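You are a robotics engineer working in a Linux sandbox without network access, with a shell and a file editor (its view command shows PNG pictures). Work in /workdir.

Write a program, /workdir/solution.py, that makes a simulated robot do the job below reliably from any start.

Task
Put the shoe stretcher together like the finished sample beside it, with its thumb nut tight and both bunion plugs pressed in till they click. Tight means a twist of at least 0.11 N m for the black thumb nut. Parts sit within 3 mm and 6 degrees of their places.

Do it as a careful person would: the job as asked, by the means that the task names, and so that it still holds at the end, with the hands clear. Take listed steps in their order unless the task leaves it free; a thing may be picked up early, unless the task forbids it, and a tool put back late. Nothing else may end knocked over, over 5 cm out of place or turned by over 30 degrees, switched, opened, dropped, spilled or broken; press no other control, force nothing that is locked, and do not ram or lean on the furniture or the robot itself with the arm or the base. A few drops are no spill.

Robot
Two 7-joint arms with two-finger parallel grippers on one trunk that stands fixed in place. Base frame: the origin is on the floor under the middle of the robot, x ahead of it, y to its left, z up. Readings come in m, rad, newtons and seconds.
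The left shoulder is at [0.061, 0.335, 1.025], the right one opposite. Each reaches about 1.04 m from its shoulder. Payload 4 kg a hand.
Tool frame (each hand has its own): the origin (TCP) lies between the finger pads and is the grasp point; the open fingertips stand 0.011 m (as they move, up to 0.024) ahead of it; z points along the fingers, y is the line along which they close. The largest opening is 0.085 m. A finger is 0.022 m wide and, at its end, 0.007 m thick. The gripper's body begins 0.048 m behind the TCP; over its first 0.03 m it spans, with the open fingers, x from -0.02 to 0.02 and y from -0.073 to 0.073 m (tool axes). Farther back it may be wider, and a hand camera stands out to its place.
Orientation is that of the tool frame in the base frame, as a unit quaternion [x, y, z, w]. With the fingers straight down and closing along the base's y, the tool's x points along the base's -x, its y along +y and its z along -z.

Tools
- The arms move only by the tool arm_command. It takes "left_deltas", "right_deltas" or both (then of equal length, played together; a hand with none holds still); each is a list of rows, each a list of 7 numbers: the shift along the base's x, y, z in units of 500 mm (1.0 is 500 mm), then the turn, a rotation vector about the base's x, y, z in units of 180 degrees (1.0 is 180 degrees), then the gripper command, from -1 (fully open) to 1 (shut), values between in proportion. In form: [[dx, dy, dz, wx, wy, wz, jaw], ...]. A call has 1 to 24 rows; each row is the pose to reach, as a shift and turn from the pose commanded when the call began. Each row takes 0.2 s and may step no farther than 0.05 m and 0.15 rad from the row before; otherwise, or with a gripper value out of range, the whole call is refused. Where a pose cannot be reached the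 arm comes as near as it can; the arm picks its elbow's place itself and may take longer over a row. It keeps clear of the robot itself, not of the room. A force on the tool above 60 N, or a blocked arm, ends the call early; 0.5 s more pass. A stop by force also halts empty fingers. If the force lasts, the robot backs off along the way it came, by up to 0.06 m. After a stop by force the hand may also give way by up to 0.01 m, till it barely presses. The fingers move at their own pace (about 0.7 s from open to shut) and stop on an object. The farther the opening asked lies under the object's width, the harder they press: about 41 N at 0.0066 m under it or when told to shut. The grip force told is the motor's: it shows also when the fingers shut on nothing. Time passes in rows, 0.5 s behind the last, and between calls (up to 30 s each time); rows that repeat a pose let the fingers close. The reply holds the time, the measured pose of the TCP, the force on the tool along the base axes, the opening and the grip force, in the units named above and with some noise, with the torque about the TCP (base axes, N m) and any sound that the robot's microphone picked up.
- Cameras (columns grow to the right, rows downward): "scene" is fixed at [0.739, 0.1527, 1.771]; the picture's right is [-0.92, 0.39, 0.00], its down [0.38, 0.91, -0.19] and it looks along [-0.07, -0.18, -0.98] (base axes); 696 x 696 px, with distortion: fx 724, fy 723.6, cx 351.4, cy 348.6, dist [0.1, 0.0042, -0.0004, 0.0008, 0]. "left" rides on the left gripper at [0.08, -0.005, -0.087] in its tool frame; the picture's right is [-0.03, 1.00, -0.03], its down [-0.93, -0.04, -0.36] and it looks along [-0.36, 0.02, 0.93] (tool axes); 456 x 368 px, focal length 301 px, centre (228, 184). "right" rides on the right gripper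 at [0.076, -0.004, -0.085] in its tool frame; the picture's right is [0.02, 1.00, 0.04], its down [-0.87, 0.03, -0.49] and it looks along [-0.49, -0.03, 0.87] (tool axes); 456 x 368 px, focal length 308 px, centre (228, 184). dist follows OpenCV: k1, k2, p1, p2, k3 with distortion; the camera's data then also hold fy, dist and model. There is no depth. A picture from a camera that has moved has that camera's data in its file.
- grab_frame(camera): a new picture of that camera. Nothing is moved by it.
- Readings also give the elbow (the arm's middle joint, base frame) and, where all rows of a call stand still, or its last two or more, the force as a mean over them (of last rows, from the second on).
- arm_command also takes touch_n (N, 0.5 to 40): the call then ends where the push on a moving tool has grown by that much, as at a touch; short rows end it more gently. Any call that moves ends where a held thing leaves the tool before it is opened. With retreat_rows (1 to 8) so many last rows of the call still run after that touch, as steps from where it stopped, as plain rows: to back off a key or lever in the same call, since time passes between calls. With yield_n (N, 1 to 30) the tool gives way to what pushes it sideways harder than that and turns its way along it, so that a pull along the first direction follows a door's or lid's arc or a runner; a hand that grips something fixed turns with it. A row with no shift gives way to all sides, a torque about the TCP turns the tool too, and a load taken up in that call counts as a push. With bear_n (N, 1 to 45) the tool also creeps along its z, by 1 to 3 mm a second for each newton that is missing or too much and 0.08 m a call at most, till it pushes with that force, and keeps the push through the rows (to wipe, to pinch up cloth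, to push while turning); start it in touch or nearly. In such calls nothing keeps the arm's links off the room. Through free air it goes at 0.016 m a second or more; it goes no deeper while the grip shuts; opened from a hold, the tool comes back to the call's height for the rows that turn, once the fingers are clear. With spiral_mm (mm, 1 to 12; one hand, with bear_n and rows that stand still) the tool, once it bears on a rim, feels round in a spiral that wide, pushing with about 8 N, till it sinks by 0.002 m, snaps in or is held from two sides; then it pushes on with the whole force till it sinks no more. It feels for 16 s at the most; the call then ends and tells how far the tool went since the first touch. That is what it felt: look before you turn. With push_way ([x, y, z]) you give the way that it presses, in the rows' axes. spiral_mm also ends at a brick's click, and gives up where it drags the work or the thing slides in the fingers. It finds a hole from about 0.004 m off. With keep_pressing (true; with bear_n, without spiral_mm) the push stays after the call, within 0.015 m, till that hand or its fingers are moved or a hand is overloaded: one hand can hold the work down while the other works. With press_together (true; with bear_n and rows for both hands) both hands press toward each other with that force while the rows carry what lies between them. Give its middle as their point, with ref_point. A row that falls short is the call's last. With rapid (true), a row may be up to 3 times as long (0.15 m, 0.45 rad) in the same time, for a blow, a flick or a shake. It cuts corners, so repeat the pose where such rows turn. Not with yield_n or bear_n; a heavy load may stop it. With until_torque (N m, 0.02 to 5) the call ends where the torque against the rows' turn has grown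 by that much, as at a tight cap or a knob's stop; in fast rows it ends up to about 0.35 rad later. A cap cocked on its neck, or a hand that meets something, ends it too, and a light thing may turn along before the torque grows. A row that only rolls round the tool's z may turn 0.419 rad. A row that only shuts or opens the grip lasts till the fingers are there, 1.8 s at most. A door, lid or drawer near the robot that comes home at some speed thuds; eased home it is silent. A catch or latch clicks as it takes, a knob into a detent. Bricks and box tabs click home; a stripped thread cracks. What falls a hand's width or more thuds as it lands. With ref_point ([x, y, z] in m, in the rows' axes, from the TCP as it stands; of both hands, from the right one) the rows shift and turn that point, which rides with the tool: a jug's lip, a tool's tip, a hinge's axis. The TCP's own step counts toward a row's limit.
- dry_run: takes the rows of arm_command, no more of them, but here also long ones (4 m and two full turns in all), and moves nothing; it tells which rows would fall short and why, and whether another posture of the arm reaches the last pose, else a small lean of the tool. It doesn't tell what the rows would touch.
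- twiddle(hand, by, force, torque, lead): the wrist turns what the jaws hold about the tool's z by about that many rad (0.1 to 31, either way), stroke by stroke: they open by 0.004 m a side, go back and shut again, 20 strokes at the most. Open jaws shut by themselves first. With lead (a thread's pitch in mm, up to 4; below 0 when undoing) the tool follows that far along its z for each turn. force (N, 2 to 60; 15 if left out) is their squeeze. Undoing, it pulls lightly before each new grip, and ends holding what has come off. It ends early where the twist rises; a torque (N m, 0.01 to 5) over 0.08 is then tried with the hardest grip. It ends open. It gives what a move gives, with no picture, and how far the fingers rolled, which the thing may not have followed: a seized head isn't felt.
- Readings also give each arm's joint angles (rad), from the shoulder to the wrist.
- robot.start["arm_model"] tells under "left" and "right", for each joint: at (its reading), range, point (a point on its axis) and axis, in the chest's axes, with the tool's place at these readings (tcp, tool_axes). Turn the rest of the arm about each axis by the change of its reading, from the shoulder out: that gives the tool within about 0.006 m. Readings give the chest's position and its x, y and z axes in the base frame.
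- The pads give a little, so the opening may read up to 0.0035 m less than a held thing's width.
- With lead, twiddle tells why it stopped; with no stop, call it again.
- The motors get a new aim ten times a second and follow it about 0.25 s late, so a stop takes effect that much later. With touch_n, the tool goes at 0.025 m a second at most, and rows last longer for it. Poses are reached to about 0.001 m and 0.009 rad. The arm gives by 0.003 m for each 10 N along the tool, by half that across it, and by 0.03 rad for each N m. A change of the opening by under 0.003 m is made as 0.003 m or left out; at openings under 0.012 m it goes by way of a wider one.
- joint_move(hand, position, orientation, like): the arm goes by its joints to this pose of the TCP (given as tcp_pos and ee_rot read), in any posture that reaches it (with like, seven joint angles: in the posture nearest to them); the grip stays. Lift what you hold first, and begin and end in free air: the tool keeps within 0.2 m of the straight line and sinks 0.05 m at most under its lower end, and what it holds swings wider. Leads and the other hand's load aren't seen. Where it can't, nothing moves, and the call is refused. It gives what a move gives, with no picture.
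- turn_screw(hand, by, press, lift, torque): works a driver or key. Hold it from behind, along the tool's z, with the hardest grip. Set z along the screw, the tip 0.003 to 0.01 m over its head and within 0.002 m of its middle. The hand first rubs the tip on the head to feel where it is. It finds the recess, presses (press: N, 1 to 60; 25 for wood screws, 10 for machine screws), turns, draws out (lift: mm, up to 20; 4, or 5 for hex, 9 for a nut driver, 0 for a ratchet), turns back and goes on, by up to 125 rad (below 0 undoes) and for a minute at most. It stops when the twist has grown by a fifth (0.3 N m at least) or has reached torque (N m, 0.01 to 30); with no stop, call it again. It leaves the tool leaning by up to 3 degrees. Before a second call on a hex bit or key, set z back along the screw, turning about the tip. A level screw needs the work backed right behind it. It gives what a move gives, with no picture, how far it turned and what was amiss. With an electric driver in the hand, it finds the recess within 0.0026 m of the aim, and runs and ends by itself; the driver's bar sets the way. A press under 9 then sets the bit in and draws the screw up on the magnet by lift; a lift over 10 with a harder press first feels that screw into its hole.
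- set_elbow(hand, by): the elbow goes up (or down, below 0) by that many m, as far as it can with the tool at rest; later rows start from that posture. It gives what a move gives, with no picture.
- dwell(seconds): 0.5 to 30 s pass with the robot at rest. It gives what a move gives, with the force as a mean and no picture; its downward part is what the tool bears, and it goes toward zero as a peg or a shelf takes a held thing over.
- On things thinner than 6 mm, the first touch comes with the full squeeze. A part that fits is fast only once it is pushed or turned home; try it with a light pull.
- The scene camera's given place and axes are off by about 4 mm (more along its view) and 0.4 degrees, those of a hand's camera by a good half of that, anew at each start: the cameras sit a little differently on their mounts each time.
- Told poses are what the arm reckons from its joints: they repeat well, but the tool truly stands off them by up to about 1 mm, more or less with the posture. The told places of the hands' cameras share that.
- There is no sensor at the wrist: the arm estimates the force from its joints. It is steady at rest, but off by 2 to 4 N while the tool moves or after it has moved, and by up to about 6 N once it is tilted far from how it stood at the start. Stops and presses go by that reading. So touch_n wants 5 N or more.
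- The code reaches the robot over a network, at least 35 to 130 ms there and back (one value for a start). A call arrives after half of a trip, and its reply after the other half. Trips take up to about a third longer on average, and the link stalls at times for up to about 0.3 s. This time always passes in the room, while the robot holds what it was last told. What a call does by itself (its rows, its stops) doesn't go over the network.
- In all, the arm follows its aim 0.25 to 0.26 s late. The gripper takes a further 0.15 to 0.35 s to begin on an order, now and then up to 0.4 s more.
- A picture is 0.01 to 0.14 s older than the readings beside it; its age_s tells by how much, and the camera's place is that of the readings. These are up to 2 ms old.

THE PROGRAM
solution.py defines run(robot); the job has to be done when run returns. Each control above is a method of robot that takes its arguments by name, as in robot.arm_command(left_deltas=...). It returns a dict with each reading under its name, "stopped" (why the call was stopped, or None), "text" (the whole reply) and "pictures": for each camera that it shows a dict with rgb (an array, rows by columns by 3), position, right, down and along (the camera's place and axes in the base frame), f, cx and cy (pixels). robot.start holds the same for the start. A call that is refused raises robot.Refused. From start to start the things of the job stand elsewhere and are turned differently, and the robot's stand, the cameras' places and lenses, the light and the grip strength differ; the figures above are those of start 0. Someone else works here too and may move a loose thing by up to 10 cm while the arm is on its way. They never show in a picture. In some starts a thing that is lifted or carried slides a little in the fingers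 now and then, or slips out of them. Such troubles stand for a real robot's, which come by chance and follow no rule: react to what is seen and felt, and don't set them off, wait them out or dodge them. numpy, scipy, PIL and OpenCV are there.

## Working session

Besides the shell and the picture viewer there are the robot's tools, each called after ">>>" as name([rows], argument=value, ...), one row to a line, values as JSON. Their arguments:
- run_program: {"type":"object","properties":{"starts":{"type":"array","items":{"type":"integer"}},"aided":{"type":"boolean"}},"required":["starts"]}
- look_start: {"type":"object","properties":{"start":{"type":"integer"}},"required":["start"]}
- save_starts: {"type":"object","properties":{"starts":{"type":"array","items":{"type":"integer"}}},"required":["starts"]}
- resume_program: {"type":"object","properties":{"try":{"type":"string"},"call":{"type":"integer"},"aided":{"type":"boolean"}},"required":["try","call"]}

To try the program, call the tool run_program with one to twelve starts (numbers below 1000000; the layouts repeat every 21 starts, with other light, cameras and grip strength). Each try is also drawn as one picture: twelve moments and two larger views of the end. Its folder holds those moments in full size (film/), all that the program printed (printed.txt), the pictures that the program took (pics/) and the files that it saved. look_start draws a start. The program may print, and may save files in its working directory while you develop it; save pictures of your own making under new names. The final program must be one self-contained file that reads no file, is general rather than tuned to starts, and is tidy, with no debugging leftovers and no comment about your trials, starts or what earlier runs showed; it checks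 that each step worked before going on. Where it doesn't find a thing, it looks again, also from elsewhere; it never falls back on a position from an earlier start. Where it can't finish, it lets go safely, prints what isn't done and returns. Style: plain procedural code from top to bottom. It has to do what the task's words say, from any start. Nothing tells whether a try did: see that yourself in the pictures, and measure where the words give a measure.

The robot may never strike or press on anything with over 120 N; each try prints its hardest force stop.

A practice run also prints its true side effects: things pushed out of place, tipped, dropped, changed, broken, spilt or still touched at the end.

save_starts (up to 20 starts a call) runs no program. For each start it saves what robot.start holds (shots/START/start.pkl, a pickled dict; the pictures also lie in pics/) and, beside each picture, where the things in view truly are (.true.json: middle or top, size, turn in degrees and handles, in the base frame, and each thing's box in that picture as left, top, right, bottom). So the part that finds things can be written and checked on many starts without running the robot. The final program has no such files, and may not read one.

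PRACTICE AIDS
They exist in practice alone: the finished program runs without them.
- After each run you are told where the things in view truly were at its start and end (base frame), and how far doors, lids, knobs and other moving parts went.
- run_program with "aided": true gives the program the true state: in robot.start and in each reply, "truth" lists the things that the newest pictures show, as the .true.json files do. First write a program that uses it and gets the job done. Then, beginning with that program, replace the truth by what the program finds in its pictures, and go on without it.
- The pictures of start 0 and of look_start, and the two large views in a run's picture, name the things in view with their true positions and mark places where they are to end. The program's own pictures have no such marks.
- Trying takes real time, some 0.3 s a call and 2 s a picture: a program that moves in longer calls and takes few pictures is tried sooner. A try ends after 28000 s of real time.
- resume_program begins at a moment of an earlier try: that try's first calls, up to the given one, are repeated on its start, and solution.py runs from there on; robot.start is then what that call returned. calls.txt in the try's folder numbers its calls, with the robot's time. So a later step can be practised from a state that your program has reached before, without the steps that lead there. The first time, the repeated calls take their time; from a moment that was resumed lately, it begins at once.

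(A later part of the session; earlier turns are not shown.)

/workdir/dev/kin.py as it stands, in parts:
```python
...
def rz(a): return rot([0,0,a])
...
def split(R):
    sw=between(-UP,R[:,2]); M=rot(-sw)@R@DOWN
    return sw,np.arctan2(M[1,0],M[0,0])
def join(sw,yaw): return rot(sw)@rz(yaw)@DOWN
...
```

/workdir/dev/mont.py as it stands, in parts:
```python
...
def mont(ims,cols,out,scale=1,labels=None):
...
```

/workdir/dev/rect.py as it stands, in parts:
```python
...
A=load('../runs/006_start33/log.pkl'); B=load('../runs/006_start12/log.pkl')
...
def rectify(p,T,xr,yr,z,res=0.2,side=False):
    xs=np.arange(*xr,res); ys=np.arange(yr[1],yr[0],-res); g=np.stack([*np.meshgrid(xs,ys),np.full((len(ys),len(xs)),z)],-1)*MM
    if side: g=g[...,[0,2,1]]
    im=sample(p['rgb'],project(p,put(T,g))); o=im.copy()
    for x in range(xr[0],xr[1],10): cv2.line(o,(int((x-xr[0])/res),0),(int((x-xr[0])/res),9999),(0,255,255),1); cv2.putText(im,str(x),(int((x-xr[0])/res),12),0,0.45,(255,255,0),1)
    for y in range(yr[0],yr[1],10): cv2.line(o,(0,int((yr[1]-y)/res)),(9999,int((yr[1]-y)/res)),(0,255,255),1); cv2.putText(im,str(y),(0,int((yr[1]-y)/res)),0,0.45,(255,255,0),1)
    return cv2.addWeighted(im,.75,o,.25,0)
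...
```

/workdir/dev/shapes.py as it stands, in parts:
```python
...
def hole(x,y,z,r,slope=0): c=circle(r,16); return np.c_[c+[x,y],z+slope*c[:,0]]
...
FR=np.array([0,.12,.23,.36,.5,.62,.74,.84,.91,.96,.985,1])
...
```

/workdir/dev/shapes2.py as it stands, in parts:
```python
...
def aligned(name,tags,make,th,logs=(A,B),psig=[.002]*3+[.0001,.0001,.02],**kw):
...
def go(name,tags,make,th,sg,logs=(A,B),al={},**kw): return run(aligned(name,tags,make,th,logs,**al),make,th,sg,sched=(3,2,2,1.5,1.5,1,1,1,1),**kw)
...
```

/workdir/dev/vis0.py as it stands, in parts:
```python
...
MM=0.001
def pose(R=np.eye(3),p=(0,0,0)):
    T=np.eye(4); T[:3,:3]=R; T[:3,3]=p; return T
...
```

View /workdir/v/a.png

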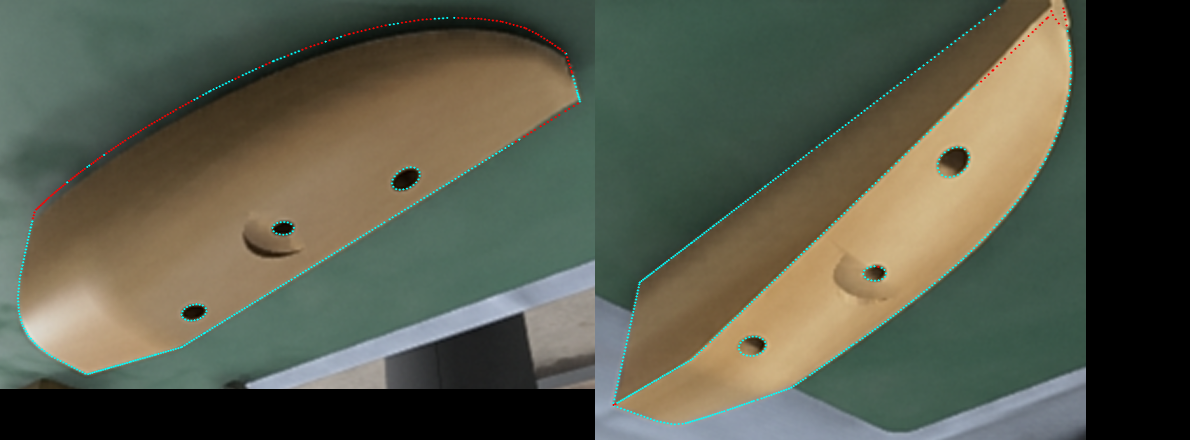

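```bash
cd /workdir/dev; sed -n '1,/^def go/p' shapes2.py > shapes3.py; cat >> shapes3.py <<'EOF'
def toe2(sgn):
    def make(th,p):
        x0,x1,yi,H,xk,hm,ht,e,zw,tuck,t2,h1,h2,hy,hr,sx,sy,sz,sr=th[:19]; w=th[19:]
        xs=x0+FR*(x1-x0); xs[2]=xk
        top=lambda x:np.interp(x,[x0,xk,xs[6],x1],[H,H,hm,ht]); a=np.linspace(0,np.pi/2,9); g=[]
        xx=np.sort(np.r_[xs,(xs[1:]+xs[:-1])/2])
        for x,wk in zip(xx,PC(xs,w)(xx)):
            h=top(x); yz=[(0,0),(wk*tuck,0),(wk*t2,h*zw*.4)]+list(zip(wk*np.abs(np.cos(a))**e,h*(zw+(1-zw)*np.sin(a)**e)))
            g.append([(x,sgn*(yi+y),z) for y,z in yz])
        sl=(ht-H)/(x1-xk)
        return [('s',np.array(g)*MM),('r',hole(h1,sgn*hy,top(h1),hr,sl)*MM),('r',hole(h2,sgn*hy,top(h2),hr,sl)*MM),('r',hole(sx,sgn*sy,sz,sr)*MM)]
    return make
if __name__=='__main__':
    sg=[2]*7+[.2,.2,.1,.1]+[3]*8+[3]*12
    ims=go('long',['long'],toe2(1),[-69.5, 69.42, -18.52, 40., -34.42, 22,12.5, 0.47, 0.2, .88,.97, -23.67, 33.51, -9.91, 3.08, 6.82, -2.29, 27.64, 2.44, 28.53, 32.24, 35.06, 36.55, 37.34, 36.76, 34.26, 29.55, 23.67, 16.75, 10.47, 5.87],sg,show=(19,22))
    ims+=go('short',['short'],toe2(-1),[-65.17, 64.08, -18.57, 39.9, -29.8, 22.5,12.5, 0.47, 0.2, .88,.97, -19.4, 37.77, -9.93, 3.07, 11.1, -2.29, 27.32, 2.48, 28.59, 32.11, 35.15, 36.24, 37.24, 36.98, 34.79, 30.27, 24.4, 17.36, 11.16, 6.2],sg,logs=[B],show=())
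    exec(open('rect.py').read().split('def rectify')[1].split('ims=')[0].join(['def rectify','']))
    vs=aligned('spindle',['plate','collar'],spindle,[40.73, 25.47, 90.63, 33.24, 130.49, 31.33, 157.09, 18.93, 2.63, 82.85, 4.62, 31.27, 61.85, 2.87, 63.34, 88.58, 145.88, 14.3, 2.5, 21.11, 1.32, 20., 4, -34.6, -88.79, 10.13, 4.5, -160.17, -127.5, 7.31, 17.64, 19.09, 9.6])
    print([(i,np.round(p['T'][:3,3]*1000).tolist()) for i,p in enumerate(vs) if abs(p['T'][1,3])>.08])
    Tb=pose(rz(np.radians(-94)),[.66,-.003,.728])
    ims+=[rectify(A[83],Tb,(20,130),(-150,-80),10),rectify(A[1],A[1]['Tt']@pose(rz(np.pi/2)),(-70,70),(-50,30),7,side=True)]
    mont(ims,2,'../v/a.png',0.8)
EOF
python3 shapes3.py | grep -v '^sd'
```

```text
long right 0.6 [-0.305  -0.1402 -0.3125 -0.0009  0.0151 -2.0486]
long right 0.64 [-0.2907 -0.1957 -0.6153  0.0037  0.0133 -3.9784]
th [-69.36, 69.84, -18.57, 39.97, -34.84, 19.7, 7.34, 0.45, 0.11, 0.88, 0.96, -23.57, 33.59, -9.95, 3.07, 6.93, -2.33, 27.36, 2.43, 28.56, 32.32, 35.1, 36.62, 37.35, 36.74, 34.16, 29.48, 23.62, 16.72, 10.52, 6.21]
X [ 0.0007 -0.0003  0.1108  0.6234 -0.2225 -0.0897] [0.2252 0.2706 0.2437 1.5362 0.953  1.2589]
[1.   1.   1.   1.   1.   1.   0.93 0.76 0.87 1.   0.97 0.99 0.86 0.88 1.   1.   1.   1.   0.97 0.8  0.88 0.99 0.99 0.99]
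short right 0.85 [-0.2879  0.1816 -0.1897 -0.0124  0.0171 -7.1993]
th [-65.15, 64.63, -18.61, 39.91, -30.48, 21.95, 9.72, 0.46, 0.13, 0.88, 0.97, -19.35, 37.88, -9.97, 3.07, 11.19, -2.31, 27.35, 2.48, 28.65, 32.21, 35.18, 36.37, 37.3, 36.97, 34.71, 30.19, 24.26, 17.12, 10.82, 6.05]
X [ 0.      0.0004  0.0333 -1.0364 -0.0799  0.2692] [0.146  0.1331 0.1685 1.2784 0.2145 0.3522]
[0.82 1.   1.   1.   1.   1.   0.99 0.99]
spindle left 0.44 [-0.1445 -0.1716 -0.3461 -0.0003 -0.0316  2.1116]
spindle right 0.53 [ 0.287  -0.1154  0.7888  0.0093  0.007  -0.3192]
spindle left 0.54 [-0.8802  0.0759 -0.241  -0.0004 -0.023  -0.9397]
spindle right 0.71 [-0.2721  0.2457  0.4013  0.0074 -0.0067 -5.836 ]
[(4, [-65.0, -115.0, 110.0]), (15, [35.0, -112.0, 126.0]), (16, [128.0, -126.0, 126.0]), (20, [-106.0, -86.0, 120.0]), (21, [5.0, -155.0, 119.0]), (32, [109.0, -141.0, 121.0]), (33, [204.0, -156.0, 121.0])]
```

View /workdir/v/a.png

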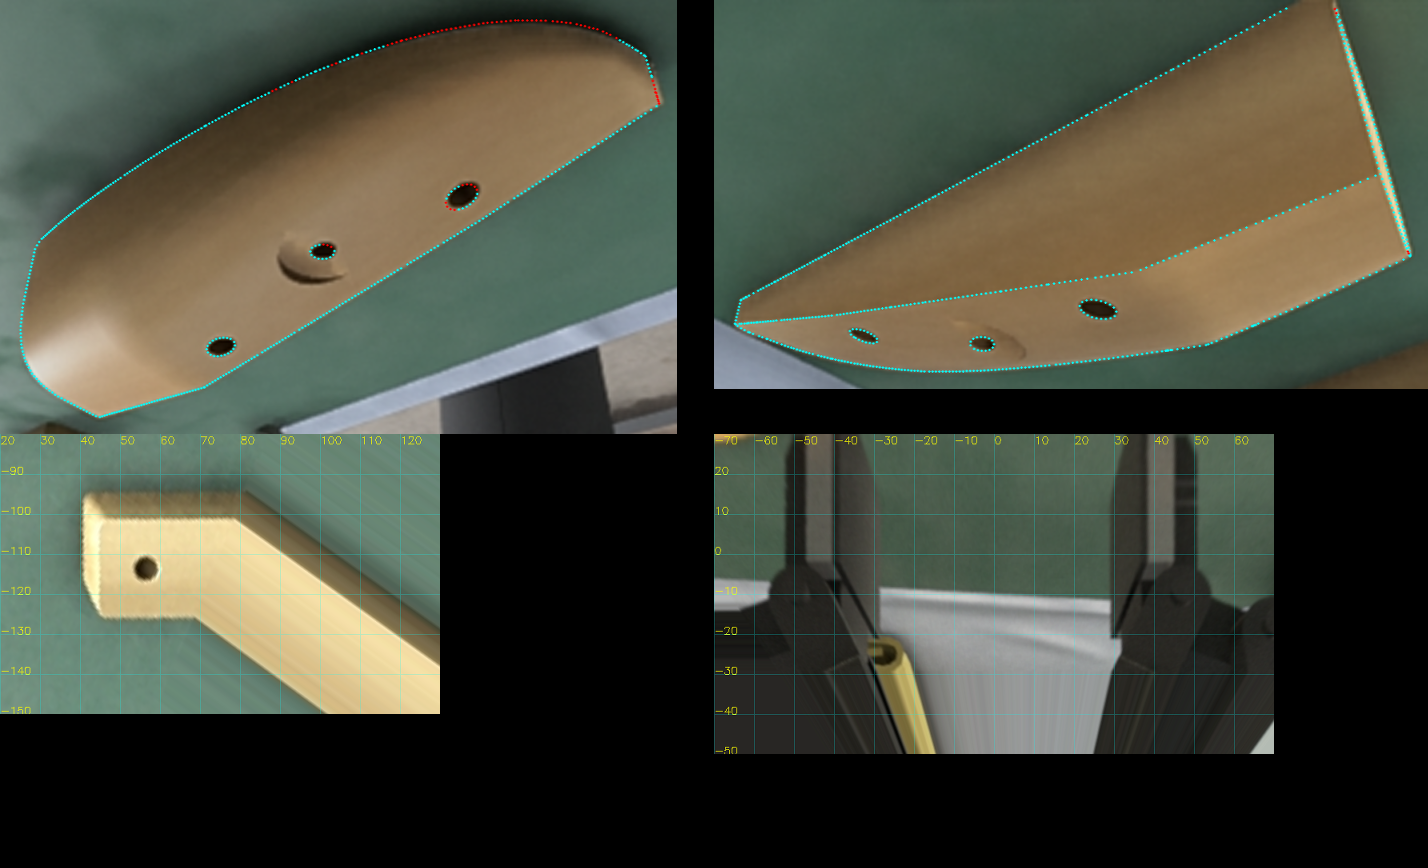

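```bash
cd /workdir && ls && ls dev runs && cat dev/kin.py && cat solution.py
```

```text
dev
pics
runs
shots
solution.py
start0
v
dev:
base0.py
cal.pkl
fitfinger.py
fitfinger2.py
fx.pkl
kin.py
mont.py
rect.py
shapes.py
shapes2.py
shapes3.py
vis0.py

runs:
003_start25
004_start0
005_start12
006_start12
006_start33
import numpy as np, pickle, cv2, time
from scipy.spatial.transform import Rotation as Rot
np.set_printoptions(precision=4,suppress=True,linewidth=200)
S={}
UP=np.array([0,0,1.])
DOWN=np.diag([-1.,1.,-1.])
SIDE={'left':1,'right':-1}
UPPER,FORE,HAND=0.4208,0.3143,0.3095
def unit(v): return np.asarray(v,float)/(np.linalg.norm(v)+1e-12)
def rot(v): return Rot.from_rotvec(v).as_matrix()
def rz(a): return rot([0,0,a])
def ry(a): return rot([0,a,0])
def rx(a): return rot([a,0,0])
def rvec(R): return Rot.from_matrix(R).as_rotvec()
def wrap(a): return (a+np.pi)%(2*np.pi)-np.pi
def between(a,b):
    c=np.cross(a,b); return unit(c)*np.arctan2(np.linalg.norm(c),np.dot(a,b))
def posture(h,p,R,swivel=0.6):
    """stretch, wrist bend, wrist roll, elbow, wrist"""
    sh=np.array([0.06,0.33*SIDE[h],1.025]); w=p-HAND*R[:,2]
    d=np.linalg.norm(w-sh); u=(w-sh)/d; dd=min(d,UPPER+FORE-1e-4)
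    a=(UPPER**2-FORE**2+dd**2)/(2*dd); r=np.sqrt(max(UPPER**2-a*a,0))
    up=unit(UP-u*u[2]); out=np.cross(up,u)*SIDE[h]
    e=sh+a*u+r*(np.cos(swivel)*up+np.sin(swivel)*out)
    b=between(unit(w-e),R[:,2]); ax=unit(b)
    roll=SIDE[h]*np.arctan2(-ax@R[:,0],-ax@R[:,1])
    return d,np.linalg.norm(b),roll,e,w
def split(R):
    sw=between(-UP,R[:,2]); M=rot(-sw)@R@DOWN
    return sw,np.arctan2(M[1,0],M[0,0])
def join(sw,yaw): return rot(sw)@rz(yaw)@DOWN
def init(robot):
    S['robot']=robot; S['last']=robot.start; S['log']=[]; S['jaw']={'left':-1.,'right':-1.}
def meas(h):
    r=S['last']; return np.array(r[h+'_tcp_pos']),Rot.from_quat(r[h+'_ee_rot']).as_matrix()
def jawof(w): return float(np.clip(1-2*w/0.085,-1,1))
def play(h,poses,**kw):
    p0,R0=meas(h); rows=[]; prev=np.zeros(3)
    for p,R in poses:
        w=rvec(R@R0.T)
        rows.append([float(x) for x in [*((p-p0)/0.5),*(w/np.pi),S['jaw'][h]]])
    r=S['robot'].arm_command(**{h+'_deltas':rows},**kw); S['last']=r
    return r
def move(h,p,R=None,step=0.04,hold=0,quiet=False,**kw):
    p0,R0=meas(h); p=np.array(p,float); R=R0 if R is None else R
    s0,y0=split(R0); s1,y1=split(R)
    dy=wrap(y1-y0)
    if abs(dy)>0.2:
        dq=-SIDE[h]*(posture(h,p,R)[2]-S['last'][h+'_joint angles'][6])
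        dy=dq+wrap(dy-dq)
    N=max(1,int(np.ceil(max(np.linalg.norm(p-p0)/step,(abs(dy)+np.linalg.norm(s1-s0))/0.135))))
    poses=[(p0+(p-p0)*t,join(s0+(s1-s0)*t,y0+dy*t)) for t in np.arange(1,N+1)/N]
    poses+=[poses[-1]]*hold
    for i in range(0,len(poses),22):
        r=play(h,poses[i:i+22],**kw)
        if r['stopped']: break
    mp,mR=meas(h)
    if not quiet: print('move',h,p,'err',np.round((mp-p)*1000,1),np.round(np.degrees(rvec(mR@R.T)),2),'F',r[h+'_ft_force'],'w',r[h+'_gripper_width'],'t',r['clock'],r['stopped'],r[h+'_joint angles'],np.round(posture(h,p,R)[:3],2))
    return r
def grip(h,w):
    S['jaw'][h]=jawof(w)
    r=S['robot'].arm_command(**{h+'_deltas':[[0,0,0,0,0,0,S['jaw'][h]]]*2}); S['last']=r
    print('grip',h,w,r[h+'_gripper_width'],r[h+'_finger_force'],r[h+'_ft_force'],r['clock'])
    return r
def snap(cam,tag=''):
    r=S['robot'].grab_frame(camera=cam)
    pic=dict(r['pictures'][cam]); pic['tag']=tag; pic['cam']=cam; pic['truth']=r.get('truth')
    if cam!='scene': pic['tcp'],pic['R']=meas(cam); pic['width']=S['last'][cam+'_gripper_width']; pic['q']=S['last'][cam+'_joint angles']
    S['log'].append(pic)
    return pic
def save(): pickle.dump(S['log'],open('log.pkl','wb'))
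def camtool(h):
    pic=S['robot'].start['pictures'][h]; s=S['robot'].start
    p=np.array(s[h+'_tcp_pos']); R=Rot.from_quat(s[h+'_ee_rot']).as_matrix()
    return R.T@(pic['position']-p), R.T@np.array(pic['along']), R.T@np.array(pic['down'])
def ok(h,p,R):
    d,b,roll,e,w=posture(h,p,R)
    return 0.33<d<0.725 and 0.3<b<1.95 and abs(roll)<2.9 and w[0]>0.25
def view(h,target,R,dist,tag,zmin):
    c,a,dn=camtool(h); a=unit(a-0.15*dn)
    p=np.array(target)-R@(c+a*dist)
    while p[2]<zmin and dist<0.3:
        dist+=0.005; p=np.array(target)-R@(c+a*dist)
    if not ok(h,p,R) or p[2]<zmin: return False
    move(h,p,R,hold=2); snap(h,tag); return True
def thing(name,k=0): return [t for t in S['robot'].start['truth'] if name in t['name']][k]
import numpy as np, pickle, cv2, time
from scipy.spatial.transform import Rotation as Rot
np.set_printoptions(precision=4,suppress=True,linewidth=200)
S={}
UP=np.array([0,0,1.])
DOWN=np.diag([-1.,1.,-1.])
SIDE={'left':1,'right':-1}
UPPER,FORE,HAND=0.4208,0.3143,0.3095
def unit(v): return np.asarray(v,float)/(np.linalg.norm(v)+1e-12)
def rot(v): return Rot.from_rotvec(v).as_matrix()
def rz(a): return rot([0,0,a])
def ry(a): return rot([0,a,0])
def rx(a): return rot([a,0,0])
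def rvec(R): return Rot.from_matrix(R).as_rotvec()
def wrap(a): return (a+np.pi)%(2*np.pi)-np.pi
def between(a,b):
    c=np.cross(a,b); return unit(c)*np.arctan2(np.linalg.norm(c),np.dot(a,b))
def posture(h,p,R,swivel=0.6):
    """stretch, wrist bend, wrist roll, elbow, wrist"""
    sh=np.array([0.06,0.33*SIDE[h],1.025]); w=p-HAND*R[:,2]
    d=np.linalg.norm(w-sh); u=(w-sh)/d; dd=min(d,UPPER+FORE-1e-4)
    a=(UPPER**2-FORE**2+dd**2)/(2*dd); r=np.sqrt(max(UPPER**2-a*a,0))
    up=unit(UP-u*u[2]); out=np.cross(up,u)*SIDE[h]
    e=sh+a*u+r*(np.cos(swivel)*up+np.sin(swivel)*out)
    b=between(unit(w-e),R[:,2]); ax=unit(b)
    roll=SIDE[h]*np.arctan2(-ax@R[:,0],-ax@R[:,1])
    return d,np.linalg.norm(b),roll,e,w
def split(R):
    sw=between(-UP,R[:,2]); M=rot(-sw)@R@DOWN
    return sw,np.arctan2(M[1,0],M[0,0])
def join(sw,yaw): return rot(sw)@rz(yaw)@DOWN
def init(robot):
    S['robot']=robot; S['last']=robot.start; S['log']=[]; S['jaw']={'left':-1.,'right':-1.}
def meas(h):
    r=S['last']; return np.array(r[h+'_tcp_pos']),Rot.from_quat(r[h+'_ee_rot']).as_matrix()
def jawof(w): return float(np.clip(1-2*w/0.085,-1,1))
def play(h,poses,**kw):
    p0,R0=meas(h); rows=[]; prev=np.zeros(3)
    for p,R in poses:
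        w=rvec(R@R0.T)
        rows.append([float(x) for x in [*((p-p0)/0.5),*(w/np.pi),S['jaw'][h]]])
    r=S['robot'].arm_command(**{h+'_deltas':rows},**kw); S['last']=r
    return r
def move(h,p,R=None,step=0.04,hold=0,quiet=False,**kw):
    p0,R0=meas(h); p=np.array(p,float); R=R0 if R is None else R
    s0,y0=split(R0); s1,y1=split(R)
    dy=wrap(y1-y0)
    if abs(dy)>0.2:
        dq=-SIDE[h]*(posture(h,p,R)[2]-S['last'][h+'_joint angles'][6])
        dy=dq+wrap(dy-dq)
    N=max(1,int(np.ceil(max(np.linalg.norm(p-p0)/step,(abs(dy)+np.linalg.norm(s1-s0))/0.135))))
    poses=[(p0+(p-p0)*t,join(s0+(s1-s0)*t,y0+dy*t)) for t in np.arange(1,N+1)/N]
    poses+=[poses[-1]]*hold
    for i in range(0,len(poses),22):
        r=play(h,poses[i:i+22],**kw)
        if r['stopped']: break
    mp,mR=meas(h)
    if not quiet: print('move',h,p,'err',np.round((mp-p)*1000,1),np.round(np.degrees(rvec(mR@R.T)),2),'F',r[h+'_ft_force'],'w',r[h+'_gripper_width'],'t',r['clock'],r['stopped'],r[h+'_joint angles'],np.round(posture(h,p,R)[:3],2))
    return r
def grip(h,w):
    S['jaw'][h]=jawof(w)
    r=S['robot'].arm_command(**{h+'_deltas':[[0,0,0,0,0,0,S['jaw'][h]]]*2}); S['last']=r
    print('grip',h,w,r[h+'_gripper_width'],r[h+'_finger_force'],r[h+'_ft_force'],r['clock'])
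    return r
def snap(cam,tag=''):
    r=S['robot'].grab_frame(camera=cam)
    pic=dict(r['pictures'][cam]); pic['tag']=tag; pic['cam']=cam; pic['truth']=r.get('truth')
    if cam!='scene': pic['tcp'],pic['R']=meas(cam); pic['width']=S['last'][cam+'_gripper_width']; pic['q']=S['last'][cam+'_joint angles']
    S['log'].append(pic)
    return pic
def save(): pickle.dump(S['log'],open('log.pkl','wb'))
def camtool(h):
    pic=S['robot'].start['pictures'][h]; s=S['robot'].start
    p=np.array(s[h+'_tcp_pos']); R=Rot.from_quat(s[h+'_ee_rot']).as_matrix()
    return R.T@(pic['position']-p), R.T@np.array(pic['along']), R.T@np.array(pic['down'])
def ok(h,p,R):
    d,b,roll,e,w=posture(h,p,R)
    return 0.33<d<0.725 and 0.3<b<1.95 and abs(roll)<2.9 and w[0]>0.25
def view(h,target,R,dist,tag,zmin):
    c,a,dn=camtool(h); a=unit(a-0.15*dn)
    p=np.array(target)-R@(c+a*dist)
    while p[2]<zmin and dist<0.3:
        dist+=0.005; p=np.array(target)-R@(c+a*dist)
    if not ok(h,p,R) or p[2]<zmin: return False
    move(h,p,R,hold=2); snap(h,tag); return True
def thing(name,k=0): return [t for t in S['robot'].start['truth'] if name in t['name']][k]
def run(robot):
    init(robot)
    zb=thing('spindle')['foot_top_z'][0]
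    sp=thing('spindle'); u=rz(np.radians(sp['yaw']))[:,0]
    def orbit(h,c,tag,dist=0.15,tilts=(-0.2,0.55),n=6):
        for j,tilt in enumerate(tilts):
            ys=-SIDE[h]*np.linspace(0.1,-5.1,n)
            for yaw in (ys if j%2==0 else ys[::-1]):
                view(h,c,rz(yaw)@ry(-tilt)@DOWN,dist,tag,zb+(0.085 if tilt>0 else 0.09))
    move('left',[0.4,0.4,1.0],DOWN)
    h='right'
    move(h,[0.65,-0.17,0.85],DOWN)
    for w in (0.085,0.06,0.045,0.03,0.015,0,0.085):
        grip(h,w); snap(h,'finger')
    orbit(h,thing('long')['centre'],'long',0.16)
    orbit(h,thing('short')['centre'],'short',0.16)
    orbit(h,np.array(sp['centre'])+0.1*u-[0,0,0.015],'plate',0.17,n=8)
    orbit(h,thing('plug',1)['centre'],'plug')
    move(h,[0.4,-0.4,1.0],DOWN)
    h='left'
    move(h,[0.64,0.15,0.85],DOWN)
    for w in (0.085,0.06,0.045,0.03,0.015,0,0.085):
        grip(h,w); snap(h,'finger')
    orbit(h,thing('heel')['centre'],'heel',n=8)
    orbit(h,thing('bridge')['centre'],'bridge',n=4)
    orbit(h,thing('nut')['centre'],'nut',n=4)
    orbit(h,np.array(sp['centre'])-0.07*u-[0,0,0.015],'collar',n=5)
    for yaw in (-0.1,0.4,0.9):
        view(h,[0.787,0.1,0.76],rz(yaw)@ry(-0.5)@DOWN,0.17,'sample',zb+0.1)
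        view(h,[0.8,0.27,0.76],rz(yaw)@ry(-0.5)@DOWN,0.17,'sample',zb+0.1)
    save()
```

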